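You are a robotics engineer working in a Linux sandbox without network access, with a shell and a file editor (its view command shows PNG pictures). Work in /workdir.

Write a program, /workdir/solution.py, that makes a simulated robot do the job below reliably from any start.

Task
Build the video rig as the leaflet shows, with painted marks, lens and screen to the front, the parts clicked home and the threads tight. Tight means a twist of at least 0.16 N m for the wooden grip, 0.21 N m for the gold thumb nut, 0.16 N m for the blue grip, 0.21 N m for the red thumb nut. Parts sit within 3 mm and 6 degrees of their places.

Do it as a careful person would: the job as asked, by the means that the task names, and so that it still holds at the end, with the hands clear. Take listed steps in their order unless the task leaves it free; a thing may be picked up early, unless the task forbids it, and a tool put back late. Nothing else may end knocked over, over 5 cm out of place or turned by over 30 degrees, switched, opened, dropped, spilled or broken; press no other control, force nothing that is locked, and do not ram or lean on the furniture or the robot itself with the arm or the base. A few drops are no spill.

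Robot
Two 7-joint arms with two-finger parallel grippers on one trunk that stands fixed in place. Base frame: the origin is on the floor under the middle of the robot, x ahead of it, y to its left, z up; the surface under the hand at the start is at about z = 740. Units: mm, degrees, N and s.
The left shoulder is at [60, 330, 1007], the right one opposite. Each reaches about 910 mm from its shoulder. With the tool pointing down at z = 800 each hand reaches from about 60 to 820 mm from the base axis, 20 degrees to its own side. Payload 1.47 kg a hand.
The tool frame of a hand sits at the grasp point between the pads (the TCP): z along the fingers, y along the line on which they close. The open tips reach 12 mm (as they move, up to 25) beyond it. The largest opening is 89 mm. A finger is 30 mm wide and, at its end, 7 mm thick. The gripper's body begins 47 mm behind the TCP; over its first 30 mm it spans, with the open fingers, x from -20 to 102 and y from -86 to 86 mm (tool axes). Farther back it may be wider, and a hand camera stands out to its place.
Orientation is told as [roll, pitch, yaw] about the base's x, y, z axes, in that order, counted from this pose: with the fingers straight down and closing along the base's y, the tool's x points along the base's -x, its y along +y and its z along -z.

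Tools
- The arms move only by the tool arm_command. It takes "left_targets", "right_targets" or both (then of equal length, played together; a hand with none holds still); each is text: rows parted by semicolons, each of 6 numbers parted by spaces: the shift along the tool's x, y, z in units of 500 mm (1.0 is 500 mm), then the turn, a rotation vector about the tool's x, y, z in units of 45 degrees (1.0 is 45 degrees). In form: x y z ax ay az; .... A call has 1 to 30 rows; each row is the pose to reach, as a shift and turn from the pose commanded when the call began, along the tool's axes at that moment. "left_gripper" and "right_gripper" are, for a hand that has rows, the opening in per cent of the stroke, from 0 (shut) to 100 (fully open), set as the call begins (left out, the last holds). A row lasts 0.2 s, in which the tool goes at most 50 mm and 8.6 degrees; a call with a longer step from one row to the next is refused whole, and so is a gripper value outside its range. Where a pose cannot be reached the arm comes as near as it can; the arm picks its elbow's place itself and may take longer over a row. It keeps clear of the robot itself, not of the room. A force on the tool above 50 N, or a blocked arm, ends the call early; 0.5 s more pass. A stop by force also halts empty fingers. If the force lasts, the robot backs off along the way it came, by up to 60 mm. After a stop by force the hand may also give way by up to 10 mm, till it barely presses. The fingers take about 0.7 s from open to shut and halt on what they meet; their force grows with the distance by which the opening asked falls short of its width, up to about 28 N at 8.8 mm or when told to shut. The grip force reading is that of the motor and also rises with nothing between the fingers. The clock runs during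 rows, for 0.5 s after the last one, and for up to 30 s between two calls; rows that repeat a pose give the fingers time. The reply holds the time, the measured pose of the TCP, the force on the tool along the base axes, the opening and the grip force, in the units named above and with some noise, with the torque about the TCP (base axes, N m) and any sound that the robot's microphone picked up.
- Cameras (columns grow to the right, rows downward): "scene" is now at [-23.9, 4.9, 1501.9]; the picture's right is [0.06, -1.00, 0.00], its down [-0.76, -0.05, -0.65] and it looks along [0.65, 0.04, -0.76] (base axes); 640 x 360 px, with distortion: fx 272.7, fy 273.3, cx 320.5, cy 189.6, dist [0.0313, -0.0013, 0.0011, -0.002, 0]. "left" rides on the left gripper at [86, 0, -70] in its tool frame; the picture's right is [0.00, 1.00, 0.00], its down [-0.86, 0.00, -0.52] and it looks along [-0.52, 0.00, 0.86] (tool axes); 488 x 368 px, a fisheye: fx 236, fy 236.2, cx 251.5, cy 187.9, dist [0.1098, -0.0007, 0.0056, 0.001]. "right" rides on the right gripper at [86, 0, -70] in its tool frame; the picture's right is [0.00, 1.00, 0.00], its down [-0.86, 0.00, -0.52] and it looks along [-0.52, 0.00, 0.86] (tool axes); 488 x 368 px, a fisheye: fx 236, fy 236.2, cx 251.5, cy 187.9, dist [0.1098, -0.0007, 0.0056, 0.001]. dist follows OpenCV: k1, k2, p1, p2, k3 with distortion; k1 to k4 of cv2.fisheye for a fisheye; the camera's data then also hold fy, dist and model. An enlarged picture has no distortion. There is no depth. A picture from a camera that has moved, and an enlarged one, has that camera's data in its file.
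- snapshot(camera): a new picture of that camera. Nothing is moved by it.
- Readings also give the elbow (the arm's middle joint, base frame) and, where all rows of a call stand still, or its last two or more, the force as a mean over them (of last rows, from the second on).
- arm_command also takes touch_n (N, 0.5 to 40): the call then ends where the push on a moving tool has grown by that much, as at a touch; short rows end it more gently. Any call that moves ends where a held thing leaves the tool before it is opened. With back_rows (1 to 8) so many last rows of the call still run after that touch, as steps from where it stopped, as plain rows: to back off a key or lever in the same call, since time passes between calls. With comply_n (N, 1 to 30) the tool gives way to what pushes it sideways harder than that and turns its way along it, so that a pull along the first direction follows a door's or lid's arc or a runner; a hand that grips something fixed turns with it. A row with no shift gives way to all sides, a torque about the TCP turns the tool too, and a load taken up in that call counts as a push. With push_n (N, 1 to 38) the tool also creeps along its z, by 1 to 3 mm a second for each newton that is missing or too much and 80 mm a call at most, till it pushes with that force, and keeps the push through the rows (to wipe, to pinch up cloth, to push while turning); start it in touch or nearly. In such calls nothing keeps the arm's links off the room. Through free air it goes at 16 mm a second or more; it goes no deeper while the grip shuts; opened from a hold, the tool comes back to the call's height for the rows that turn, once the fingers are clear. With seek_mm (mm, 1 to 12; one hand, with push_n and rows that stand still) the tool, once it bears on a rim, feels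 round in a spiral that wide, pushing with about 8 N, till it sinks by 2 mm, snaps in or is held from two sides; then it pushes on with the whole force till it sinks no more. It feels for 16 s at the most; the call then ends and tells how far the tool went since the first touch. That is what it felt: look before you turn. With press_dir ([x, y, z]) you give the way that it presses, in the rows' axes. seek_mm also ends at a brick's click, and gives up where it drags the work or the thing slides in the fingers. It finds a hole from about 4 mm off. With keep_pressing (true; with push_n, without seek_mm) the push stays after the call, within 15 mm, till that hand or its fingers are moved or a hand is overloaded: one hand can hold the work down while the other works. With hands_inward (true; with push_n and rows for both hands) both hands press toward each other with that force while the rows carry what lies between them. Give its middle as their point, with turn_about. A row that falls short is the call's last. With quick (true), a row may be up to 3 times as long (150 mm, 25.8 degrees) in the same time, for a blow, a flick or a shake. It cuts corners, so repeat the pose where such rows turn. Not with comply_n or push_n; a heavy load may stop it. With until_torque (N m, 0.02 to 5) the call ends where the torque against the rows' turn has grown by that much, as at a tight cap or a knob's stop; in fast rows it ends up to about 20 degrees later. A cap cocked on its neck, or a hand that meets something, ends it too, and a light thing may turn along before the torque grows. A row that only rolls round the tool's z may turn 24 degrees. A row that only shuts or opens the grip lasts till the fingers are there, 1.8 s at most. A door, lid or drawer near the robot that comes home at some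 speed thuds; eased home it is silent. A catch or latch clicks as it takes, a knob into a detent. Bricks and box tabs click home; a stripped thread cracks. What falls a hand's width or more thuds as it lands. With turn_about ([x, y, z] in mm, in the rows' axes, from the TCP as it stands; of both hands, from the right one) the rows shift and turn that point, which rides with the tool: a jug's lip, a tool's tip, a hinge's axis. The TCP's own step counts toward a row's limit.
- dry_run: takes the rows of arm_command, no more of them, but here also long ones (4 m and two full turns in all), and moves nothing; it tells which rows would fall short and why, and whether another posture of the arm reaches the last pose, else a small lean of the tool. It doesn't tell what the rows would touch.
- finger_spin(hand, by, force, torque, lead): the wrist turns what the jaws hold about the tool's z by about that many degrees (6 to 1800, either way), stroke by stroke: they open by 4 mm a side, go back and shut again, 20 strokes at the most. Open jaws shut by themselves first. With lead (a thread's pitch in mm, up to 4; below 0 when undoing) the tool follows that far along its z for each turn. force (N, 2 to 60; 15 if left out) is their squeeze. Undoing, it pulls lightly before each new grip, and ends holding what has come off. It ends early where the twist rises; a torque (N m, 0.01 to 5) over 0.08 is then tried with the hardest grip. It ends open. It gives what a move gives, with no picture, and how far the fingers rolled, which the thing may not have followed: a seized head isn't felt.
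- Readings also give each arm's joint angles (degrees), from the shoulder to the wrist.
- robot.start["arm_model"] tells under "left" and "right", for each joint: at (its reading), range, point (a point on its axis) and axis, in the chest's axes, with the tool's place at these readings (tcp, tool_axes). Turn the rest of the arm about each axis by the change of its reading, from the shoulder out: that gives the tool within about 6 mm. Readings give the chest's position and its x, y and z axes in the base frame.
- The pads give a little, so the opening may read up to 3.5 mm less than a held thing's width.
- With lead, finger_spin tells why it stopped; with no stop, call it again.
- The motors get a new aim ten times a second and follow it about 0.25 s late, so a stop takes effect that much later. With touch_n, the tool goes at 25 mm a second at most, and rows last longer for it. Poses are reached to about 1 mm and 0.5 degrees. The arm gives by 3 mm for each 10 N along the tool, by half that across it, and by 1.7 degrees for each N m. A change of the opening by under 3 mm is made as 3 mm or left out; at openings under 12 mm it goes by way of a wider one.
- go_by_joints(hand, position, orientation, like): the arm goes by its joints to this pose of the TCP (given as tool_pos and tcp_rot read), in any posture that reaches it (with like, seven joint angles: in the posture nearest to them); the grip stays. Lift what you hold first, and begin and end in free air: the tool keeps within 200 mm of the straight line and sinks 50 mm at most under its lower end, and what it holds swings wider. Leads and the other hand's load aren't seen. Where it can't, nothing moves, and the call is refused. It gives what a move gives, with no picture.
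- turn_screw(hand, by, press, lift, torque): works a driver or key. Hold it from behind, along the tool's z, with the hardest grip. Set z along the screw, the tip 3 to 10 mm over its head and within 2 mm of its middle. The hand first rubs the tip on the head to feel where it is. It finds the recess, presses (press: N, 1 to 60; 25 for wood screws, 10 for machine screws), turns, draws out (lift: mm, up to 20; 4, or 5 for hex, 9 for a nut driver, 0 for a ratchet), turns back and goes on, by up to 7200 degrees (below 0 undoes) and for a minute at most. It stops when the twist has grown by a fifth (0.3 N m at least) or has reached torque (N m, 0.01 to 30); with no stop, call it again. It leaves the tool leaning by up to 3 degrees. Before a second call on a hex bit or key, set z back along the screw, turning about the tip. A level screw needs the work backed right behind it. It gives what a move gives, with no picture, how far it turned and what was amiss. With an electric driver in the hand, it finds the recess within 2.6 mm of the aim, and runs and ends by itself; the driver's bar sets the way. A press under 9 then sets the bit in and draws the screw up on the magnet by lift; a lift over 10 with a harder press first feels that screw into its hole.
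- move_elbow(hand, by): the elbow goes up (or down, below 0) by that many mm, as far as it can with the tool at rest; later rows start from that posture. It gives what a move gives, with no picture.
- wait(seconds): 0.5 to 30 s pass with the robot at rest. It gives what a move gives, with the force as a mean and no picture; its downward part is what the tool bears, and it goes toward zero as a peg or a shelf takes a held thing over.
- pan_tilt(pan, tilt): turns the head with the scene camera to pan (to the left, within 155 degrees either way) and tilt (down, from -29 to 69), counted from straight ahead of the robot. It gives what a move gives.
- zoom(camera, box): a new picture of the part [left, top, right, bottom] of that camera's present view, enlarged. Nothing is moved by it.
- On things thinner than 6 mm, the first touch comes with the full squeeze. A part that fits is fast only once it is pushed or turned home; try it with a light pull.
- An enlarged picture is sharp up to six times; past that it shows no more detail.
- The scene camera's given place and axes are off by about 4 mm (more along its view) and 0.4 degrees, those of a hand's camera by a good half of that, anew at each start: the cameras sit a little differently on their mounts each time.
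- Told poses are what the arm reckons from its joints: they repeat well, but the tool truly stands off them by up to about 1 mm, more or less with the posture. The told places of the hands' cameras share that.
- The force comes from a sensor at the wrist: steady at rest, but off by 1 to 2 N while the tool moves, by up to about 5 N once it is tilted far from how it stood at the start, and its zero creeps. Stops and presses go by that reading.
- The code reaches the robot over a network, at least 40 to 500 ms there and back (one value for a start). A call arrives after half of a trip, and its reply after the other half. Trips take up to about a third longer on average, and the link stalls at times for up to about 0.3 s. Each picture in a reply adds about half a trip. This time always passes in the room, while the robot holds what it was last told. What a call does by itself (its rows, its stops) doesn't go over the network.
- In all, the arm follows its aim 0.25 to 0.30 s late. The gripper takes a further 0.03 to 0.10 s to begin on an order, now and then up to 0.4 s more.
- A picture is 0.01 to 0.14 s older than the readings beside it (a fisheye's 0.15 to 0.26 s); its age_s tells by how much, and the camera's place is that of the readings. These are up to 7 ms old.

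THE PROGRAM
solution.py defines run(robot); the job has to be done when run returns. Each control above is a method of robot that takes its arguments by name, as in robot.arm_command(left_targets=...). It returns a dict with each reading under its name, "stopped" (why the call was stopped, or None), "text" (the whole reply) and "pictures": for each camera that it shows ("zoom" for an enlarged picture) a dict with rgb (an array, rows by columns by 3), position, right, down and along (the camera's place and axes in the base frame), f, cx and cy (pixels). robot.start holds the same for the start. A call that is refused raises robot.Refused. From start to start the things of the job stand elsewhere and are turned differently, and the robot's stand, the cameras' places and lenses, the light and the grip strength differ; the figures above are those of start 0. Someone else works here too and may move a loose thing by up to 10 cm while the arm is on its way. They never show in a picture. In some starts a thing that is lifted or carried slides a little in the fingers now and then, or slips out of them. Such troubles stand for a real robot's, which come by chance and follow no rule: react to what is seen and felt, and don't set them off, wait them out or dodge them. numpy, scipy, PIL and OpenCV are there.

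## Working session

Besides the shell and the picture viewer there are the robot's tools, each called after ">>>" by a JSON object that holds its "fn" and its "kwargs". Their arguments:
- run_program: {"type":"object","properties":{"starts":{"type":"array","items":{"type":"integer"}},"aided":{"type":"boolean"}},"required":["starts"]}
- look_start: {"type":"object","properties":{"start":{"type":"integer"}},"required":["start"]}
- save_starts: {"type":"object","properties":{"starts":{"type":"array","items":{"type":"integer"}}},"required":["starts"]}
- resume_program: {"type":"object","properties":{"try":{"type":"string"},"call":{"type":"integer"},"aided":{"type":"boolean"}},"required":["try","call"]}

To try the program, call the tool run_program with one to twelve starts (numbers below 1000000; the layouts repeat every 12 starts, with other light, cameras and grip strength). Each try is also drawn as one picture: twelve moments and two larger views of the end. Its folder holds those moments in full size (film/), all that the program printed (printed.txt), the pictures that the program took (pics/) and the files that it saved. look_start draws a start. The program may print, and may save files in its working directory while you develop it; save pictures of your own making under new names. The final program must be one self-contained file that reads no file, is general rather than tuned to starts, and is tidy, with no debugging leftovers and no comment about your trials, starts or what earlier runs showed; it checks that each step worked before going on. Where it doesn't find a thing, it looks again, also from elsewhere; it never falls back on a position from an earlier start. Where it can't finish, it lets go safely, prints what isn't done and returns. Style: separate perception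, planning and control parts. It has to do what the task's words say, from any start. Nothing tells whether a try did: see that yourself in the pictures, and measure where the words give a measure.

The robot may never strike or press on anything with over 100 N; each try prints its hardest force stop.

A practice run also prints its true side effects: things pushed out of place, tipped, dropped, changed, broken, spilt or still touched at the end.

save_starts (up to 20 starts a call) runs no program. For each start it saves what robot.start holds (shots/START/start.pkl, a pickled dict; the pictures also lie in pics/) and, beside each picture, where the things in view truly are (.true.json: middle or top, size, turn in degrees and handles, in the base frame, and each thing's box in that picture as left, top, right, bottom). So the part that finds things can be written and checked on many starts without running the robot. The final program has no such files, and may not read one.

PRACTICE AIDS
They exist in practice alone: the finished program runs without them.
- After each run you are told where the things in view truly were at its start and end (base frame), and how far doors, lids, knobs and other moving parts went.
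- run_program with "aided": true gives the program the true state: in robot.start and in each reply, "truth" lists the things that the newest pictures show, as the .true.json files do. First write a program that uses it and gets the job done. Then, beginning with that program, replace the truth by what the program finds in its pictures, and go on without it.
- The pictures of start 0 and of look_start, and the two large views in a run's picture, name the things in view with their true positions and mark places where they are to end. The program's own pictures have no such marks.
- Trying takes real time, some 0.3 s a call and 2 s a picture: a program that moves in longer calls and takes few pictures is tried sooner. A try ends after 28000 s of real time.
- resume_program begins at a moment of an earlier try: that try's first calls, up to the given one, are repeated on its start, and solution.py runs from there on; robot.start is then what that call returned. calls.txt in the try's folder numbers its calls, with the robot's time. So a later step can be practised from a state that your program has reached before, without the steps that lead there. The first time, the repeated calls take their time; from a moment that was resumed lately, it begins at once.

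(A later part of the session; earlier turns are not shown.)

```bash
cd /workdir && cat src/f_planning.py
```

```text
# ======================================================================================================
# Planning: what is known, and how much room there is
# ======================================================================================================

class Blocked(Trouble):
    """No grasp of a part is free."""


class OutOfReach(Trouble):
    """The arm cannot get somewhere from its present posture."""


@dataclass
class Scene:
    ground: Ground
    rig: dict                   # the things built in so far, by part; the base plate comes first
    loose: dict                 # the parts that lie about, as far as their places are known
    fixtures: list
    clutter: np.ndarray         # points on stands and unknown things
    site: np.ndarray            # the base plate's pose for the build
    lost: dict = field(default_factory=dict)    # the parts that have gone astray, as they were last known

    def things(self, *but):
        return [t for t in [*self.rig.values(), *self.loose.values(), *self.fixtures] if t.part not in but]

    def seat(self, part):
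        return self.rig[PARTS[part.parent]].pose @ pose(part.seat)

    def move_rig(self, T):
        """Takes the base plate to the place and heading of this pose, and what is on it with it."""
        plate = self.rig[PLATE].pose
        motion = pose((*T[:2, 3], plate[2, 3]), rot(rotvec(T[:3, :3]) * Z)) @ np.linalg.inv(plate)
        for thing in self.rig.values():
            thing.pose = motion @ thing.pose

    def floor(self, level):
        """The ground with the rig on it, as far as that is under this level."""
        points = np.vstack([thing.skin for thing in self.rig.values()])
        return Relief(self.ground, points[points[:, 2] < max(level, self.site[2, 3] + 20)])

    def obstacles(self, *but, extra=()):
        return Obstacles(self.ground, [self.clutter, *(thing.skin for thing in self.things(*but)), *extra])

    def pare_clutter(self, thing):
        """Forgets the clutter nearest to a thing, so that the fingers may brush it aside."""
        distances = cKDTree(thing.skin).query(self.clutter)[0]
        self.clutter = self.clutter[distances > min(distances.min(initial=np.inf), 30) + 7]

    def ahead(self, part=None):
        """The scene as it will be when it is this part's turn, or at the end."""
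        later = Scene(self.ground, {t.part: Thing(t.part, t.pose) for t in self.rig.values()}, dict(self.loose),
                      self.fixtures, self.clutter, self.site)
        later.move_rig(self.site)
        for earlier in itertools.takewhile(lambda other: other is not part, KIT):
            later.rig.setdefault(earlier, Thing(earlier, later.seat(earlier)))
            later.loose.pop(earlier, None)
        return later


@lru_cache(None)
def swept_boxes(width, spread):
    """Middles and half sizes of the boxes that the hand fills while it opens this much from this width."""
    narrow, wide = hand_boxes(width), hand_boxes(min(width + spread, STROKE))
    low, high = np.minimum(narrow[:, 0], wide[:, 0]), np.maximum(narrow[:, 1], wide[:, 1])
    extra = np.where(np.arange(len(low)) < 2, 0.0, np.where(np.arange(len(low)) < 7, 1.5, 5.0))[:, None]
    return ((low + high) / 2).astype(np.float32), ((high - low) / 2 + extra).astype(np.float32)


def lowest(ups, width, spread):
    """The height of the hand's lowest point, from the third rows of tool poses."""
    middles, halves = swept_boxes(width, spread)
    up = np.stack([ups[..., 0], -np.abs(ups[..., 1]), ups[..., 2]], -1)
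    return ups[..., 3] + (up @ middles.T - np.abs(up) @ halves.T).min(-1)


def box_gaps(local, middles, halves):
    """The least distance, axis by axis, from points in the tool's frame to the hand's mirrored boxes."""
    x, y, z = local.T[:, :, None]
    return np.maximum(np.maximum(np.abs(x - middles[:, 0]) - halves[:, 0], np.abs(np.abs(y) - middles[:, 1]) - halves[:, 1]),
                      np.abs(z - middles[:, 2]) - halves[:, 2]).min(initial=99.0)


@lru_cache(None)
def hand_points(opening):
    """Points all through the hand, in the tool's frame."""
    points = np.vstack([list(itertools.product(*(np.linspace(a, b, int((b - a) / 12) + 2) for a, b in box.T)))
                        for box in hand_boxes(opening)])
    return np.vstack([points, points * [1, -1, 1]]).astype(np.float32)


class Obstacles:
    """The ground, and points on everything that stands on it."""

    def __init__(self, ground, clouds):
        points = np.vstack(clouds)
        keys = np.floor(points / 2.5).astype(np.int64) @ [1 << 40, 1 << 20, 1]
        self.ground, self.points = ground, points[np.unique(keys, return_index=True)[1]].astype(np.float32)

    def near(self, place, radius=420.0):
        other = copy.copy(self)
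        other.points = self.points[np.linalg.norm(self.points[:, :2] - place[:2], axis=1) < radius]
        return other

    def headroom(self, tool, width, spread):
        """How far the hand is above the ground."""
        middles, halves = swept_boxes(width, spread)
        points = corners(np.stack([middles - halves, middles + halves], 1)).reshape(-1, 3)
        points = apply(tool, np.vstack([points, points * [1, -1, 1]]))
        return (points[:, 2] - self.ground.height(points)).min()

    def room(self, hand, tool, width, spread=0.0):
        """How far the hand and the forearm are from the things (up to 25 mm)."""
        local = (self.points - tool[:3, 3].astype(np.float32)) @ tool[:3, :3].astype(np.float32)
        local = local[(local[:, 2] < 50) & (np.abs(local[:, 1]) < 115) & (np.abs(local[:, 0] - 27) < 115)]
        room = min(25.0, box_gaps(local, *swept_boxes(width, spread)))
        wrist = posture(hand, tool)[2]
        high = self.points[self.points[:, 2] > wrist[2] - 90] - wrist
        along = unit(shoulder(hand) + 150 * Z - wrist)
        aside = high - np.outer(np.maximum(high @ along, 0), along)
        return min(room, np.linalg.norm(aside, axis=1).min(initial=99.0) - 62)

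    def room_for(self, part, T):
        """How far the box round a part is from the things."""
        shape = part.shape
        local = apply(inv(T), self.near(T[:3, 3], 2 * shape.radius + 60).points)
        return (np.abs(local - shape.middle) - (shape.high - shape.low) / 2).max(1).min(initial=99.0)


# ======================================================================================================
# Planning: paths
# ======================================================================================================

def line(A, B, step=40.0, turn=7.5):
    """Poses on the straight way from A (left out) to B."""
    distance, degrees = gap(A, B)
    count = int(max(1, np.ceil(distance / step), np.ceil(degrees / turn)))
    return between(A, B, np.arange(1, count + 1) / count)


def backed(T, by):
    return T @ pose(-by * Z)


def swing(hand, A, B):
    """The same, turning the way round that the wrist can go; None if the arm cannot follow."""
    tilts = [np.cross(-Z, T[:3, 2]) for T in (A, B)]
    tilts = [unit(tilt) * lean(T) for tilt, T in zip(tilts, (A, B))]
    first, last = (rotvec(rot(-tilt) @ T[:3, :3] @ DOWN)[2] for tilt, T in zip(tilts, (A, B)))
    for yaw in sorted(last - first + np.array([-360, 0, 360]), key=abs)[:2]:
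        count = int(max(gap(A, B)[0] / 40, (abs(yaw) + np.linalg.norm(tilts[1] - tilts[0])) / 8)) + 1
        share = np.arange(1, count + 1)[:, None] / count
        poses = pose(A[:3, 3] + share * (B[:3, 3] - A[:3, 3]),
                     rot(tilts[0] + share * (tilts[1] - tilts[0])) @ rot((first + share * yaw) * Z) @ DOWN)
        rolls = posture(hand, np.vstack([A[None], poses]))[1]
        if reaches(hand, poses, 0, 180).all() and np.abs(np.diff(rolls)).max() < 90:
            return poses
    return None


def raised(hand, T, level):
    """The pose at this height, drawn toward the shoulder as far as the arm's length demands."""
    T = shifted(T, max(0.0, level - T[2, 3]) * Z)
    for _ in range(4):
        T = shifted(T, unit((shoulder(hand) - T[:3, 3]) * [1, 1, 0]) * max(0.0, 6 - posture(hand, T)[0]))
    return T


def arch(hand, start, end, obstacles, opening, load):
    """The lowest clear way up, across and down, as tool poses, or None; load is a thing in the tool's frame."""
    def room(T):
        free = min(obstacles.room(hand, T, opening), obstacles.headroom(T, opening, 0.0))
        if load is None:
            return free
        held = T @ load.pose
        return min(free, obstacles.room_for(load.part, held), obstacles.ground.clearance(load.part, held) + 5)

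    least = [min(room(T), 4.0) - 1.5 for T in (start, end)]
    for level in np.arange(min(start[2, 3], end[2, 3]), max(1180, start[2, 3] + 1, end[2, 3] + 1), 20):
        up, over = raised(hand, start, level), raised(hand, end, level)
        across = swing(hand, up, over)
        if across is None or any(room(T) < 16 for T in [*across[::-1], up]):
            continue
        halfway = [between(A, B, [0.5])[0] for A, B in zip([up, *across], across)]
        rise, drop = line(start, up, 15), line(over, end, 15)
        if all(room(T) > margin for poses, margin in ((halfway, 14), (rise, least[0]), (drop, least[1])) for T in poses):
            rise = [*line(start, up), up] if gap(start, up)[0] > 1 else []
            drop = [over, *line(over, end, 30)] if gap(over, end)[0] > 1 else []
            return np.array([*rise, *across, *drop])
    return None


def route(hand, start, end, obstacles, opening, load=None):
    """The same, if need be by way of a pose high in front of the robot."""
    aloft = upright_tool((500, 170 * SIDE[hand], 1100), 180 - 20 * SIDE[hand])
    for stops in [start, end], [start, aloft, end]:
        legs = [arch(hand, A, B, obstacles, opening, load) for A, B in zip(stops, stops[1:])]
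        if all(leg is not None for leg in legs):
            return np.vstack(legs)
    raise OutOfReach("there is no clear way for the hand")


def way_up(hand, start, obstacles, opening):
    """The clearest way to a pose high above everything: back along the fingers as far as need be, then up."""
    rated = []
    for by in (0, 30, 60, 100):
        turning = backed(start, by)
        way = np.array([*line(start, turning, 20), *line(turning, raised(hand, turning, 1120), 30)])
        rated.append((min(10, *(obstacles.room(hand, T, opening) for T in way[1:])) - by / 50, way))
    return max(rated, key=lambda pair: pair[0])[1]


def viewpoints(hand, target, distance, obstacles, elevations=(50, 65, 80, 89)):
    """Tool poses from which the hand's camera sees a point from this far, past the fingers."""
    azimuth, elevation, spin = np.array(list(itertools.product(range(0, 360, 20), elevations, range(0, 360, 30)))).T
    R = rot(np.outer(azimuth, Z)) @ rot(np.outer(elevation - 90, Y)) @ DOWN @ rot(np.outer(spin, Z))
    tools = pose(target - distance * R[:, :, 2], R @ rot(-12 * X)) @ inv(HAND_CAMERA)
    nearby = obstacles.near(target, distance + 350)
    return np.array([T for T in tools[reaches(hand, tools, 25, 140) & (lean(tools) < 45)]
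                     if nearby.headroom(T, STROKE, 0.0) > 22 and nearby.room(hand, T, STROKE) > 22]).reshape(-1, 4, 4)


def plan_view(place, normal, scene, part):
    """A hand, and a pose from which its camera sees a place on a face of a part; None if there is none."""
    options = []
    for hand in HANDS if normal[2] > -0.3 else ():
        for tool in viewpoints(hand, place, 190, scene.obstacles(), (35, 50, 70)):
            eye = (tool @ HAND_CAMERA)[:3, 3]
            options.append((angle(eye - place, normal) + np.linalg.norm(place - shoulder(hand)) / 15, hand, tool, eye))
    for _, hand, tool, eye in sorted(options, key=lambda option: option[0]):
        if angle(eye - place, normal) < 62 and unhidden((place + 2 * normal)[None], eye, scene.things(part))[0]:
            return hand, tool
    return None


def varied(tools, count, bias=0.0):
    """A few of the poses that differ as much as they can; the first is the most upright one, given a bias for each."""
    chosen = [tools[np.argmin(lean(tools) + bias)]] if len(tools) else []
    while 0 < len(chosen) < min(count, len(tools)):
        chosen.append(tools[np.argmax(np.min([gap(tools, T)[1] + angle(tools[:, :3, 2], T[:3, 2]) for T in chosen], 0))])
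    return chosen


# ======================================================================================================
# Planning: grasps and regrasps
# ======================================================================================================

GRASP = np.dtype([("pose", float, (4, 4)), ("width", float), ("cost", float), ("centre", float, 3), ("skim", bool)])
STANDOFF, LIFT, HOVER = 60.0, 28.0, 8.0
REGRASP_COST, HANDOVER_COST = 2.5, 6.0
THIN = 6.0


def pinches(part):
    """Pairs of opposite faces with room for a finger on each: the axis, the width, and points midway between them."""
    shape = part.shape
    for axis in (0, 2) if part.turns >= 4 else (0, 1, 2):
        closing, counts = np.eye(3)[axis], (shape.high - shape.low) // 3
        scales = [[0.0] if i == axis else shape.middle[i] + 1.5 * np.arange(-counts[i], counts[i] + 1) for i in range(3)]
        cells = np.array(list(itertools.product(*scales)))
        faces = {1: [], -1: []}
        for outward, found in faces.items():
            levels = {round((outward * v[:, axis]).max(), 2) for v, _ in shape.pieces[:shape.solids]}
            for level in sorted(a * outward for a in levels if not any(0 < b - a < 0.7 for b in levels)):
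                filled = [shape.distance(cells + (level + step * outward) * closing) < 0 for step in (-part.give, 0.5, 4, 8, 12)]
                if (axis, level) not in part.tender:
                    found.append((level, filled[0] & ~np.any(filled[1:], 0)))
        for (low, near), (high, far) in itertools.product(faces[-1], faces[1]):
            if 1.5 < high - low < 80 and np.sum(near & far) > 24:
                yield closing, round(float(high - low), 1), cells[near & far] + (low + high) / 2 * closing


def grasps_from(part, R, width, cells):
    """Firm grasps on a pair of faces with the tool turned so: for each depth the best and the outermost ones."""
    mass, weight = part.bulk
    local, skin = cells @ R, (part.shape.skin @ R).astype(np.float32)
    middles, halves = swept_boxes(width + 1, 6.0)
    sides = part.shape.middle @ R[:, 0] + np.clip(part.shape.radius / 7, 4, 7) * np.arange(-9, 10)
    for depth in (6, 9, 13, 19, 28):
        found = []
        for side in sides:
            band = local[np.abs(local[:, 0] - side) < 14]
            tip = band[:, 2].min(initial=np.inf) + depth
            contact = band[band[:, 2] < tip - 1]
            if len(contact) < 12 or tip > band[:, 2].max() + 4:
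                continue
            centre, twist = contact.mean(0), 36 * np.sqrt(contact.var(0).sum())
            strain = weight * np.linalg.norm((centre - mass @ R)[::2]) / twist
            cost = 3 * strain + 110 / twist + 1.5 / (tip - centre[2]) + 6 / len(contact) + ((centre[0] - side) / 12) ** 2
< truncated lines 291-507 >
...   sure[site][tuple(hold)] = self.costs[site][tuple(hold)]
            holds, total = self.cheapest(sure, np.array([cost.min(0) for cost in sure]), least_stops)
        return self.transfer(*holds[:2], total) if holds else None

    def transfer(self, first, second, cost):
        source, target = (self.sites[site] @ self.part.spins[spin] for site, spin, _, _ in (first, second))
        return Transfer(HANDS[first[2]], self.grasps[first[3]], self.spread, source, target, second[0] == 1, cost)

    def first_transfer(self, aside=False):
        """The next transfer, or None. With aside, the part is first put down somewhere else."""
        best = None if aside else self.search(0)
        here = self.sites[0][:3, 3]
        near = [here, 410 * X, 470 * X + np.sign(here[1]) * 280 * Y]
        wide = [np.array([x, y]) for x in (370, 560) for y in (-420, -250, 250, 420)]
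        for places, detour, good_enough in (near, 3, REGRASP_COST + 2), (wide, 1.5, 14):
            if best and best.cost < good_enough + self.costs[1].min():
                break
            self.add_stops(places, None, detour)
            best = self.search(int(aside)) or best
        return best

    def add_stops(self, places, faces, detour=3.0):
        for T in rests(self.part, self.scene, places, faces, detour):
            self.sites.append(T)
            self.costs.append(hold_costs(self.part, T, self.grasps, self.scene.ground.height(T[:3, 3])))


def hands_apart(first, first_width, second, second_width):
    """How far two hands in these poses stay from each other while they open a little."""
    gaps = []
    for A, own, B, other in (first, first_width, second, second_width), (second, second_width, first, first_width):
        points = apply((inv(A) @ B).astype(np.float32), hand_points(round(other + 3)))
        gaps.append(box_gaps(points[points[:, 2] < 45], *swept_boxes(own, 11.0)))
    return min(gaps)


def meeting(hand, given, taken):
    """The cost, and the pose in the air, at which a part held in one grasp is best taken in another by the other hand."""
    down, side = unit(given[:3, 2] + taken[:3, 2]), unit(given[:3, 2] - taken[:3, 2])
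    level = Rotation.align_vectors([-Z, -SIDE[hand] * Y], [down, side])[0].as_matrix()
    yaw, pitch, roll = np.array(list(itertools.product(range(-45, 46, 15), (-20, 0), (-12, 0, 12))), float).T
    R = rot(np.outer(yaw, Z)) @ rot(np.outer(pitch, Y)) @ rot(np.outer(roll, X)) @ level
    poses = pose([450, 0, 940] - R @ taken[:3, 3], R)
    costs = (yaw / 45) ** 2
    for either, tools in (hand, poses @ given), (OTHER[hand], poses @ taken):
        costs = np.where(reaches(either, backed(tools, STANDOFF)), costs + posture_costs(either, tools, 60.0), np.inf)
    return costs.min(), poses[costs.argmin()]


def spun(grasp, spin):
    """The same grasp on another one of a part's like sides."""
    return np.array([(spin @ grasp.pose, grasp.width, grasp.cost, apply(spin, grasp.centre), grasp.skim)], GRASP).view(np.recarray)[0]


def crossing(poses, other):
    """Whether two hands could hold a part in these grasps at once, as far as their directions tell."""
    return np.abs(angle(poses[..., :3, 2], other[:3, 2]) - 112) < 42


class Handovers(Regrasps):
    """The same for a way whose last leg begins in the air, where one hand takes the part from the other."""

    def __init__(self, thing, scene, shunned=(), spread=11.0):
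        super().__init__(thing, scene, shunned, spread)
        part, seat, costs = self.part, self.sites[1], self.costs[1]
        for flat in np.argsort(costs, axis=None)[:400]:
            hold = np.unravel_index(flat, costs.shape)
            if np.isfinite(costs[hold]) and (1, *hold) not in self.checked:
                super().check(1, *hold)
        self.last_legs = [[], []]       # by the hand that gives
        for cost, spin, h, index in sorted((float(costs[hold[1:]]), *hold[1:]) for hold in self.checked):
            for side in part.spins[::max(1, part.turns // 4)] if cost < np.inf and len(self.last_legs[1 - h]) < 40 else ():
                target = seat @ part.spins[spin] @ inv(side)
                self.last_legs[1 - h].append(Transfer(HANDS[h], spun(self.grasps[index], side), 11.0, None, target, True, cost))
        self.costs[1], self.checked, self.meetings = np.full((1, 2, len(self.grasps)), np.inf, np.float32), set(), {}
        for h, legs in enumerate(self.last_legs):
            for leg in legs[::-1]:
                self.costs[1][0, h, crossing(self.grasps.pose, leg.grasp.pose)] = HANDOVER_COST + leg.cost

    def check(self, site, spin, h, index):
        if site != 1:
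            return super().check(site, spin, h, index)
        grasp, self.costs[1][0, h, index] = self.grasps[index], np.inf
        self.checked.add((1, 0, h, index))
        for leg in self.last_legs[h]:
            taken = leg.grasp
            if crossing(grasp.pose, taken.pose) and hands_apart(grasp.pose, grasp.width, taken.pose, taken.width) > 3.5:
                extra, T = meeting(HANDS[h], grasp.pose, taken.pose)
                if extra < np.inf:
                    self.costs[1][0, h, index] = HANDOVER_COST + leg.cost + extra
                    self.meetings[h, index] = replace(leg, source=T)
                    break

    def transfer(self, first, second, cost):
        transfer = super().transfer(first, second, cost)
        if not transfer.final:
            return transfer
        onward = self.meetings[first[2:]]
        return replace(transfer, target=onward.source, final=False, onward=onward)


def tumbled(part, downs):
    """The part's own directions that point down once it has come to rest, if it is let go with these down."""
    points = part.shape.vertices - part.bulk[0]
    for _ in range(160):
        lowest_points = points[(downs @ points.T).argmax(-1)]
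        downs = unit(downs - 0.015 * unit(lowest_points - downs * np.sum(lowest_points * downs, -1, keepdims=True)))
    return downs


def come_to_rest(thing, ground):
    """The pose in which a part will lie that has been let go on the ground."""
    turn = aligning(thing.pose[:3, :3] @ tumbled(thing.part, -thing.pose[2, :3]), -Z)
    return ground.settled(thing.part, turned(thing.pose, turn * (np.linalg.norm(turn) > 12), thing.middle))


class Tumbles(Regrasps):
    """The last resort for a part that can be picked up, but not brought to its seat: it is put down so that it tips over."""

    def __init__(self, thing, scene, shunned=(), spread=11.0):
        super().__init__(thing, scene, shunned, spread)
        self.costs[1] = np.zeros((1, 2, len(self.grasps)), np.float32)
        self.checked = set(itertools.product([1], [0], range(2), range(len(self.grasps))))

    def first_transfer(self, aside=False):
        part, here, downs = self.part, self.sites[0], sphere(30)
        ends = tumbled(part, downs)
        other = angle(ends[:, None], part.spins[:, :3, :3] @ -here[2, :3]).min(1) > 30
        upright = angle(ends, -Z) < 10
        choices = [[-here[2, :3]]] if aside else [downs[other & upright & (angle(downs, -Z) < 50)], downs[other]]
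        for faces in choices if aside or here[2, 2] < 0.98 else ():
            if len(faces):
                self.add_stops([here[:3, 3], 470 * X + np.sign(here[1, 3]) * 280 * Y], list(faces))
                transfer = self.search(1)
                if transfer:
                    return transfer
        return None


def plan_transfer(thing, scene, shunned, aside):
    """The next transfer of a loose part: by way of the table if that will do, else by way of the other hand."""
    for kind, spread in itertools.product((Regrasps, Handovers, Tumbles), (11.0, 6.0)):
        planner = kind(thing, scene, shunned, spread)
        transfer = planner.first_transfer(aside) if planner.can_pick() else None
        if transfer:
            return transfer
    raise Blocked("no grasp is free")


def neighbours(thing, scene):
    """The loose things close to this one: first those whose removal frees the most grasps."""
    part, tree = thing.part, cKDTree(thing.skin[:, :2])
    grasps = grasps_of(part)
    holds = np.argwhere(np.isfinite(hold_costs(part, thing.pose, grasps, scene.ground.level)))
    rated = []
    for other in scene.loose.values():
        distance = tree.query(other.skin[::5, :2])[0].min()
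        if other is not thing and distance < 80 and len(holds):
            alone = Obstacles(scene.ground, [other.skin])
            rooms = [alone.room(HANDS[h], thing.pose @ part.spins[spin] @ grasps.pose[i], grasps.width[i], 11.0)
                     for spin, h, i in thinned(holds, 60)]
            rated.append((np.mean(np.less(rooms, 1.5)) - distance / 1000, other))
    return [other for share, other in sorted(rated, key=lambda pair: -pair[0]) if share > 0]


def on_tool_axis(grip):
    """Whether a held part would turn on the spot when the wrist rolls."""
    return np.linalg.norm(grip.load.pose[:2, 3]) < 2.2 + grip.load.pose[2, 3] / 40 and lean(grip.load.pose) < 4


def rest_cost(grip, T, obstacles):
    """What it costs to put a held part down in this pose."""
    tool = T @ inv(grip.load.pose)
    if not (reaches(grip.hand, tool, 8, 157) and reaches(grip.hand, shifted(tool, 15 * Z), 2, 157)):
        return np.inf
    return (lean(tool) / 45) ** 2 + table_cost(obstacles, grip.hand, shifted(tool, 2.5 * Z), grip.grasp, 11.0)


def fits_there(grip, T, scene):
    return np.isfinite(rest_cost(grip, T, scene.obstacles()))


def easiest_rest(grip, held, scene):
    """Where to put down a held part that cannot go where it was meant to; at worst, it is set down as it hangs."""
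    part, obstacles = held.part, scene.obstacles()
    near = held.middle, shoulder(grip.hand) * [7, 0.6, 0]
    wide = [held.middle] + [np.array([x, SIDE[grip.hand] * y]) for x in (390, 480, 600) for y in (60, 280, 450)]
    for faces, (wanted, detour) in itertools.product((None, [-held.pose[2, :3]]), ((near, 3), (wide, 0.7))):
        places = rests(part, scene, wanted, faces, detour)
        poses = [T @ spin for T in places for spin in part.spins[::max(1, part.turns // 8)]]
        poses.sort(key=lambda T: gap(T, held.pose)[0] / 4 + gap(T, held.pose)[1] + 2 * lean(T @ inv(grip.load.pose)))
        for T in poses:
            if np.isfinite(rest_cost(grip, T, obstacles)):
                return T
    raise Trouble("there is no place to put it down")


def pressing_poses(thing, point, frame, hands, tilts):
    """Hands, and poses in which their shut fingertips touch a point on top of a thing; the best come first."""
    options, own = [], Obstacles(None, [thing.skin])
    for hand, yaw, tilt, aside in itertools.product(hands, range(0, 360, 15), tilts, (0, 5, -5, 10, -10)):
        R = frame @ rot(yaw * Z) @ DOWN @ rot(tilt * X)
        tool = pose(point - R @ [aside, 6.5 * np.sign(-R[2, 1]) * bool(tilt), fingertip(0)], R)
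        slack, roll, _ = posture(hand, shifted(tool, 12 * Z))
        if reaches(hand, shifted(tool, 12 * Z), 8):
            cost = (2 * np.sin(np.radians(yaw)) ** 2 + (tilt / 15) ** 2 + (aside / 8) ** 2 + 6 / slack + 0.4 * (roll / 150) ** 4
                    + 0.8 * hands.index(hand))
            options.append((cost, hand, tool))
    return ((hand, tool) for _, hand, tool in sorted(options, key=lambda option: option[0])
            if own.room(hand, shifted(tool, 3 * Z), 0.0) > 1.5)


def plan_press(thing, obstacles, hands):
    """The hand and the tool's pose in which shut fingertips touch a part's top where it is pressed home."""
    point = apply(thing.pose, thing.part.press)
    obstacles = obstacles.near(point, 300)
    for hand, tool in pressing_poses(thing, point, thing.pose[:3, :3], hands, (0, 10, -10, 20, -20)):
        if obstacles.room(hand, tool, 0.0) > 1.5:
            return hand, tool
    raise Trouble("there is no room to press it home")


def ways_out(thing, scene, obstacles):
    """Shifts along the ground by which a part could slide into the open; the best come first."""
    skin, rated = thinned(thing.skin, 200), []
    heights = obstacles.points[:, 2]
    tree = cKDTree(obstacles.points[(heights > skin[:, 2].min() + 3) & (heights < skin[:, 2].max() + 40)])
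    least = min(tree.query(skin)[0].min(), 3.0) - 1
    for direction in rot(np.outer(range(0, 360, 20), Z)) @ X:
        for length in range(5, 75, 5):
            there = shifted(thing.pose, length * direction)
            distances = tree.query(skin + length * direction, distance_upper_bound=45)[0].clip(0, 45)
            if distances.min() < least or scene.ground.clearance(thing.part, there) < -3 or there[0, 3] < 320:
                break
            if length >= 20:
                remoteness = min(np.linalg.norm(there[:2, 3] - shoulder(hand)[:2]) for hand in HANDS)
                rated.append((distances.min() + distances.mean() - length / 10 - max(remoteness - 600, 0) / 2, length * direction))
    return [shift for _, shift in sorted(rated, key=lambda pair: -pair[0])]


def drags(thing, obstacles, point, shifts):
    """For the easiest way to touch this point of a part: the hand, its pose and the shifts that it can make from there."""
    for hand, tool in itertools.islice(pressing_poses(thing, point, np.eye(3), list(HANDS), (0, 15, -15, 30, -30, 45, -45)), 900):
        if all(obstacles.room(hand, T, 0.0) > 1 for T in (tool, backed(tool, 20), backed(tool, 40))):
            free = [shift for shift in shifts if all(reaches(hand, T, 8) and obstacles.room(hand, T, 0.0) > 1
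                                                     for T in line(tool, shifted(tool, shift), 12)[::-1])]
            if free:
                return hand, tool, free
    return None


def plan_drag(thing, scene):
    """A hand, the pose in which its shut fingertips touch the top of a part, and the shift that draws that into the open."""
    part, skin = thing.part, thing.skin
    obstacles = scene.obstacles(part).near(thing.middle, 380)
    shifts = ways_out(thing, scene, obstacles)[:90:3]
    off_centre = np.linalg.norm((skin - apply(thing.pose, part.bulk[0]))[:, :2], axis=1)
    room = cKDTree(obstacles.points[:, :2]).query(skin[:, :2], distance_upper_bound=40)[0].clip(0, 40)
    for merit in (-0.4 * off_centre, -1.5 * off_centre, room - 0.4 * off_centre) if shifts else ():
        found = drags(thing, obstacles, skin[np.argmax(skin[:, 2] + merit)], shifts)
        if found:
            hand, tool, shifts = found
            ends = (Thing(part, come_to_rest(Thing(part, shifted(thing.pose, shift)), scene.ground)) for shift in shifts[:8])
            return hand, tool, next((shift for shift, end in zip(shifts, ends) if Regrasps(end, scene).can_pick()), shifts[0])
    raise Blocked("no grasp is free, and it cannot be drawn into the open")


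def pushing_pose(hand):
    """The tool's pose, in the base plate's frame, in which shut fingers lie against the plate's front edge."""
    R = rot(-8 * Y) @ rot(180 * Z) @ DOWN
    return pose((PLATE.shape.low[0], 100 * SIDE[hand], 7) - R @ [15, 0, fingertip(0)], R)
```

```bash
cd /workdir && sed -n 288,510p src/f_planning.py
```

```text
            centre, twist = contact.mean(0), 36 * np.sqrt(contact.var(0).sum())
            strain = weight * np.linalg.norm((centre - mass @ R)[::2]) / twist
            cost = 3 * strain + 110 / twist + 1.5 / (tip - centre[2]) + 6 / len(contact) + ((centre[0] - side) / 12) ** 2
            origin = np.float32([side, centre[1], tip - fingertip(width)])
            if strain < 0.5 and cost < 2.6 and box_gaps(skin - origin, middles, halves + np.float32([2, 0, 2])) > 0:
                found.append((pose(R @ origin, R), width, cost, R @ centre, False))
        if found:
            costs = np.array([grasp[2] for grasp in found])
            good = np.nonzero(costs < costs.min() + 0.6)[0]
            yield from (found[i] for i in sorted({good[0], costs.argmin(), good[-1]}))


def skimming_grasps(part):
    """Grasps by the edges of a thin part that lies flat, with the fingertips on the ground."""
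    size, mass = part.shape.high - part.shape.low, part.bulk[0]
    places = [(Y, z * Z) for z in np.linspace(-3, 0.45 * size[2], 4)] + [(Z, part.shape.middle)]
    for ahead, (closing, centre) in itertools.product((X, -X), places) if size[0] < THIN else ():
        width = round(size @ closing, 1)
        if width < 78:
            origin = centre + (size[0] / 2 - 0.3 - fingertip(width)) * ahead
            yield pose(origin, np.c_[np.cross(closing, ahead), closing, ahead]), width, 3 + np.linalg.norm(centre - mass) / 10, centre, True


@lru_cache(None)
def grasps_of(part):
    """Records of: the tool's pose in the part's frame, the width, a cost, the contact's middle, and if it skims the ground."""
    found = list(skimming_grasps(part))
    for (closing, width, cells), turn in itertools.product(pinches(part), range(0, 360, 15)):
        ahead = rot(turn * closing) @ np.roll(closing, 1)
        found += grasps_from(part, np.c_[np.cross(closing, ahead), closing, ahead], width, cells)
    found += [(T @ pose(R=rot(180 * Z)), *rest) for T, *rest in found]
    return np.array(found, GRASP).view(np.recarray)


def least_headroom(grasps):
    return np.where(grasps.skim, -2.0, 1.2)


def posture_costs(hand, tools, easy_lean=45.0):
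    slack, roll, _ = posture(hand, tools)
    return np.where(reaches(hand, tools), (lean(tools) / easy_lean) ** 2.5 + 4 / np.maximum(slack, 4) + 0.4 * (roll / 150) ** 4, np.inf)


def hold_costs(part, T, grasps, floor, rise=LIFT, easy_lean=45.0):
    """For each spin of a part in this pose, each hand and each grasp: what the posture costs; inf if it is impossible."""
    poses = T @ part.spins
    costs = np.full((len(poses), 2, len(grasps)), np.inf, np.float32)
    ups = poses[:, 2] @ grasps.pose.transpose(2, 1, 0)
    usable = ups[2] < -0.48
    for width in np.unique(grasps.width):
        own = grasps.width == width
        usable[:, own] &= lowest(np.moveaxis(ups[..., own], 0, -1), width, 6.0) > floor + least_headroom(grasps[own])
    spin, index = np.nonzero(usable)
    tools = poses[spin] @ grasps.pose[index]
    for h, hand in enumerate(HANDS):
        cost = grasps.cost[index] / 2 + posture_costs(hand, tools, easy_lean)
        costs[spin, h, index] = np.where(reaches(hand, shifted(tools, rise * Z), 4), cost, np.inf)
    return costs


def table_cost(obstacles, hand, tool, grasp, spread):
    """What the lack of room costs at a pose for picking up or putting down."""
    if obstacles.headroom(tool, grasp.width, spread) < least_headroom(grasp) or not reaches(hand, backed(tool, STANDOFF), 2, 158):
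        return np.inf
    room = min(obstacles.room(hand, T, grasp.width, spread) for T in (tool, backed(tool, 25)))
    return 2 / room if room > 1 else np.inf


def release_spread(width):
    return max(6.0, 12.5 - width)


def letting_go(obstacles, hand, tool, width, part, margin):
    """The cost, and the height over its seat, at which the hand had best let go of a part that is safely in."""
    options = []
    for rise in (0, 2, 5, 9, 14, 20):
        if rise <= max(0, part.entry - 12):
            room = obstacles.room(hand, shifted(tool, rise * Z), width, release_spread(width))
            if room > margin:
                options.append((rise / 8 + 2 / max(room, 0.3), rise))
            if room > 5:
                break
    return min(options, default=(np.inf, None))


def seat_cost(obstacles, hand, tool, grasp, part):
    return letting_go(obstacles, hand, tool, grasp.width, part, 1.2)[0] + np.linalg.norm(grasp.centre[:2]) / 60


def seat_costs(part, seat, grasps):
    """Like hold_costs, for putting the part into its seat; a thread needs the tool on its axis, with room to turn."""
    costs = hold_costs(part, seat, grasps, 0.0, part.entry + HOVER + 12, 28.0)
    if part.joint == "thread":
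        along_axis = (lean(grasps.pose) < 1) & (np.linalg.norm(grasps.pose[:, :2, 3], axis=1) < 1) & (grasps.width > 26)
        for h, hand in enumerate(HANDS):
            roll = posture(hand, (seat @ part.spins)[:, None] @ grasps.pose)[1]
            costs[:, h][~along_axis | (np.abs(roll - 105) > 20)] = np.inf
    return costs


def in_the_way(points, scene, bar_too, margin=0.0):
    """Which points lie where the base plate slides or the hands work round the rig."""
    x, y, _ = np.moveaxis(apply(inv(scene.site), points), -1, 0)
    y = np.abs(y) - margin
    return (x > -140 - margin) & (y < 128) | bar_too & (np.abs(x - STUD_X) < 62 + margin) & (y < 215)


def rests(part, scene, wanted, faces=None, detour=3.0):
    """Poses in which a part could be put down on free, even ground, clear of the rig, near the wanted places.
    A millimetre more of room is worth this detour."""
    ground, shape = scene.ground, part.shape
    faces = faces or [down for down, topple in part.faces if topple > 10 or part.turns == ROUND]
    taken = cKDTree(scene.obstacles(part).points[::3, :2])
    grid = np.array(list(itertools.product(range(320, 740, 15), range(-540, 600, 15), [0.0])))
    half = min(np.sort(shape.high - shape.low)[1] / 2 + 6, 45)
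    free = taken.query(grid[:, :2], distance_upper_bound=120)[0].clip(0, 120)
    usable = (free > half + 16) & (np.abs(ground.inside_mat(grid)) > half) & ~in_the_way(grid, scene, True, half)
    yaws = [np.arange(0, 360 / part.turns if abs(down[2]) > 0.99 else 360, 30) for down in faces]
    R = np.vstack([rot(np.outer(yaw, Z)) @ rot(aligning(down, -Z)) for yaw, down in zip(yaws, faces)])
    found = {}
    for place in wanted:
        remoteness = np.linalg.norm(grid[:, :2] - place[:2], axis=1) - detour * free
        for spot in np.nonzero(usable)[0][np.argsort(remoteness[usable])][:400:3]:
            poses = ground.settled(part, pose(grid[spot] - R @ shape.middle, R))
            points = apply(poses, feet(part))
            inside = ground.inside_mat(points)
            good = ((inside.min(1) > 4) | (inside.max(1) < -4)) & (points[..., 0].min(1) > 285)
            good &= ~in_the_way(points, scene, True).any(1)
            good[good] = np.isinf(taken.query(points[good][..., :2], distance_upper_bound=20)[0]).all(1)
            if good.any():
                found[spot] = poses[good]
                break
    return [T for poses in found.values() for T in poses]


@dataclass
class Transfer:
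    """One grasp, and the poses of the part from which and to which it leads."""
    hand: str
    grasp: np.record
    spread: float
    source: np.ndarray
    target: np.ndarray
    final: bool
    cost: float
    onward: "Transfer" = None   # set if the other hand takes the part over in the air


def cheapest_chain(costs, least_stops):
    """From costs by site, hand and grasp (site 0 is the start, 1 the seat, the others are stops on the table):
    the site, hand and grasp at each picking up and putting down, and the sum."""
    onward, values = [costs[1]], []
    for _ in range(3 if len(costs) > 2 else 0):
        values.append((costs[2:] + onward[-1]).min((1, 2)))
        onward.append((costs[2:] + values[-1][:, None, None]).min(0) + REGRASP_COST)
    totals = [(costs[0] + cost).min() if stops >= least_stops else np.inf for stops, cost in enumerate(onward)]
    chain, site = [], 0
    for stops in range(np.argmin(totals), -1, -1) if np.isfinite(min(totals)) else ():
        hold = np.unravel_index(np.argmin(costs[site] + onward[stops]), costs[1].shape)
        chain.append((site, *hold))
        site = 2 + np.argmin(costs[(slice(2, None), *hold)] + values[stops - 1]) if stops else 1
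        chain.append((site, *hold))
    return chain, min(totals)


class Regrasps:
    """Plans a part's way to its seat, with stops on the table if need be; room is checked only where it matters."""

    def __init__(self, thing, scene, shunned=(), spread=11.0):
        self.part, self.scene, self.shunned, self.spread = thing.part, scene, shunned, spread
        self.grasps, later = grasps_of(self.part), scene.ahead(self.part)
        self.sites = [thing.pose, later.seat(self.part)]
        self.costs = [hold_costs(self.part, thing.pose, self.grasps, scene.ground.height(thing.middle, 30)),
                      seat_costs(self.part, self.sites[1], self.grasps)]
        self.obstacles, self.at_seat = scene.obstacles(self.part), later.obstacles(self.part)
        self.checked = set()

    def check(self, site, spin, h, index):
        """Adds the cost of the room there, for this grasp and for those that differ from it only by a shift."""
        part, grasps, hand = self.part, self.grasps, HANDS[h]
        obstacles = (self.at_seat if site == 1 else self.obstacles).near(self.sites[site][:3, 3], 330)
        alike = (grasps.width == grasps.width[index]) & (gap(grasps.pose, grasps.pose[index])[1] < 1)
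        for i in np.nonzero(alike & np.isfinite(self.costs[site][spin, h]))[0]:
            tool = self.sites[site] @ part.spins[spin] @ grasps.pose[i]
            cost = (seat_cost(obstacles, hand, tool, grasps[i], part) if site == 1
                    else table_cost(obstacles, hand, tool, grasps[i], self.spread))
            failures = sum(other == hand and np.less(gap(tool, T), (10, 20)).all() for other, T in self.shunned)
            self.costs[site][spin, h, i] += cost + 2 * failures
            self.checked.add((site, spin, h, i))

    def can_pick(self):
        """Whether there is room for any grasp of the part where it lies."""
        costs = self.costs[0]
        for flat in np.argsort(costs, axis=None)[:min(np.isfinite(costs).sum(), 1500)]:
            hold = np.unravel_index(flat, costs.shape)
            if (0, *hold) not in self.checked:
                self.check(0, *hold)
            if np.isfinite(costs[hold]):
                return True
        return False

    def cheapest(self, costs, least, least_stops):
        chain, total = cheapest_chain(least, least_stops)
        return [(site, costs[site][:, h, index].argmin(), h, index) for site, h, index in chain], total

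    def search(self, least_stops):
        """The first transfer of the cheapest chain in which there is room for every hold, or None."""
        least = np.array([cost.min(0) for cost in self.costs])
        for _ in range(200):
            holds, total = self.cheapest(self.costs, least, least_stops)
            if self.checked.issuperset(holds):
                break
            for hold in holds:
                if hold not in self.checked:
                    self.check(*hold)
                    least[hold[0]] = self.costs[hold[0]].min(0)
        else:
            sure = [np.full_like(cost, np.inf) for cost in self.costs]
            for site, *hold in self.checked:
                sure[site][tuple(hold)] = self.costs[site][tuple(hold)]
            holds, total = self.cheapest(sure, np.array([cost.min(0) for cost in sure]), least_stops)
        return self.transfer(*holds[:2], total) if holds else None
```

```bash
cd /workdir && grep -n "class Ground" -A75 src/*.py | cut -d- -f3- | head -130
```

```text
src/e_finding.py:130:class Ground:
    """The table and the mat on it."""
    level: float
    centre: np.ndarray
    axes: np.ndarray
    half: np.ndarray

    def inside_mat(self, points):
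        """How far inside the mat's edge the points are."""
        return (self.half - np.abs((points[..., :2] - self.centre) @ self.axes)).min(-1)

    def height(self, points, radius=0.0):
        """The least height within this radius of each point."""
        return self.level + MAT_THICKNESS * (self.inside_mat(points) > radius)

    def clearance(self, part, poses):
        """How far above the ground a part is in these poses."""
        points = apply(poses, feet(part))
        return (points[..., 2] - self.height(points)).min(-1)

    def settled(self, part, poses):
        return shifted(poses, np.multiply.outer(-self.clearance(part, poses), Z))

    def mat(self, margin=0.0):
        flat = self.centre + np.array(list(itertools.product((-1, 1), repeat=2))) * (self.half + margin) @ self.axes.T
        return np.c_[flat, np.full(4, self.level + MAT_THICKNESS)]


class Relief(Ground):
    """The ground with the tops of things on it, given as points."""
    PITCH = 4.0

    def __init__(self, ground, points):
        super().__init__(ground.level, ground.centre, ground.axes, ground.half)
        self.origin = points[:, :2].min(0) - 1.5 * self.PITCH
        cells = ((points[:, :2] - self.origin) / self.PITCH).astype(int)
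        self.tops = np.zeros(cells.max(0) + 2)
        np.maximum.at(self.tops, tuple(cells.T), points[:, 2])

    def height(self, points, radius=0.0):
        cells = np.clip((points[..., :2] - self.origin) / self.PITCH, 0, np.subtract(self.tops.shape, 1)).astype(int)
        return np.maximum(super().height(points, radius), self.tops[cells[..., 0], cells[..., 1]])


def find_ground(views, level):
    xs, ys = np.arange(250, 1050, 2.0), np.arange(-800, 800, 2.0)
    votes = sum(view.from_above(np.where(view.distance("mat") < 10, 1, -0.6) * view.open, xs, ys, level + MAT_THICKNESS)
                for view in views)
    green = solid(votes > 0.3, 4).view(np.uint8)
    count, labels, stats, _ = cv2.connectedComponentsWithStats(cv2.dilate(green, np.ones((15, 15))))
    if count < 2:
        raise Trouble("the mat is not in view")
    i, j = np.nonzero(green * (labels == 1 + stats[1:, cv2.CC_STAT_AREA].argmax()))
    points = np.c_[xs[i], ys[j]]
    axes = rot(cv2.minAreaRect(points.astype(np.float32))[2] * Z)[:2, :2]
    low, high = np.percentile(points @ axes, [0.15, 99.85], axis=0)
    return Ground(level, axes @ (low + high) / 2, axes, (high - low) / 2 + 1)


@lru_cache(None)
def feet(part):
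    shape = part.shape
    return np.vstack([shape.vertices[ConvexHull(shape.vertices).vertices][:64], thinned(shape.skin, 50)])


@lru_cache(None)
def looks(part):
    """For each direction of view: points on its faces and lines, their colours, normals and directions, and their weights."""
    shape, table, count = part.shape, [], 72 if part.shape.radius < 100 else 160
    names = list(dict.fromkeys(shape.colours))
    for direction in DIRECTIONS:
        points, piece, area = shape.surface(frame_along(direction), shape.radius / 14, painted=True)
        index, lengths = shape.visible_edges(shape.middle + (400 + shape.radius) * direction, 250)
        faces, lines = (np.random.default_rng(0).choice(n, count, replace=n < count) for n in (len(points), len(index)))
        along = shape.edge_along[index]
        lengths = lengths * np.linalg.norm(np.cross(along, direction), axis=1)
```

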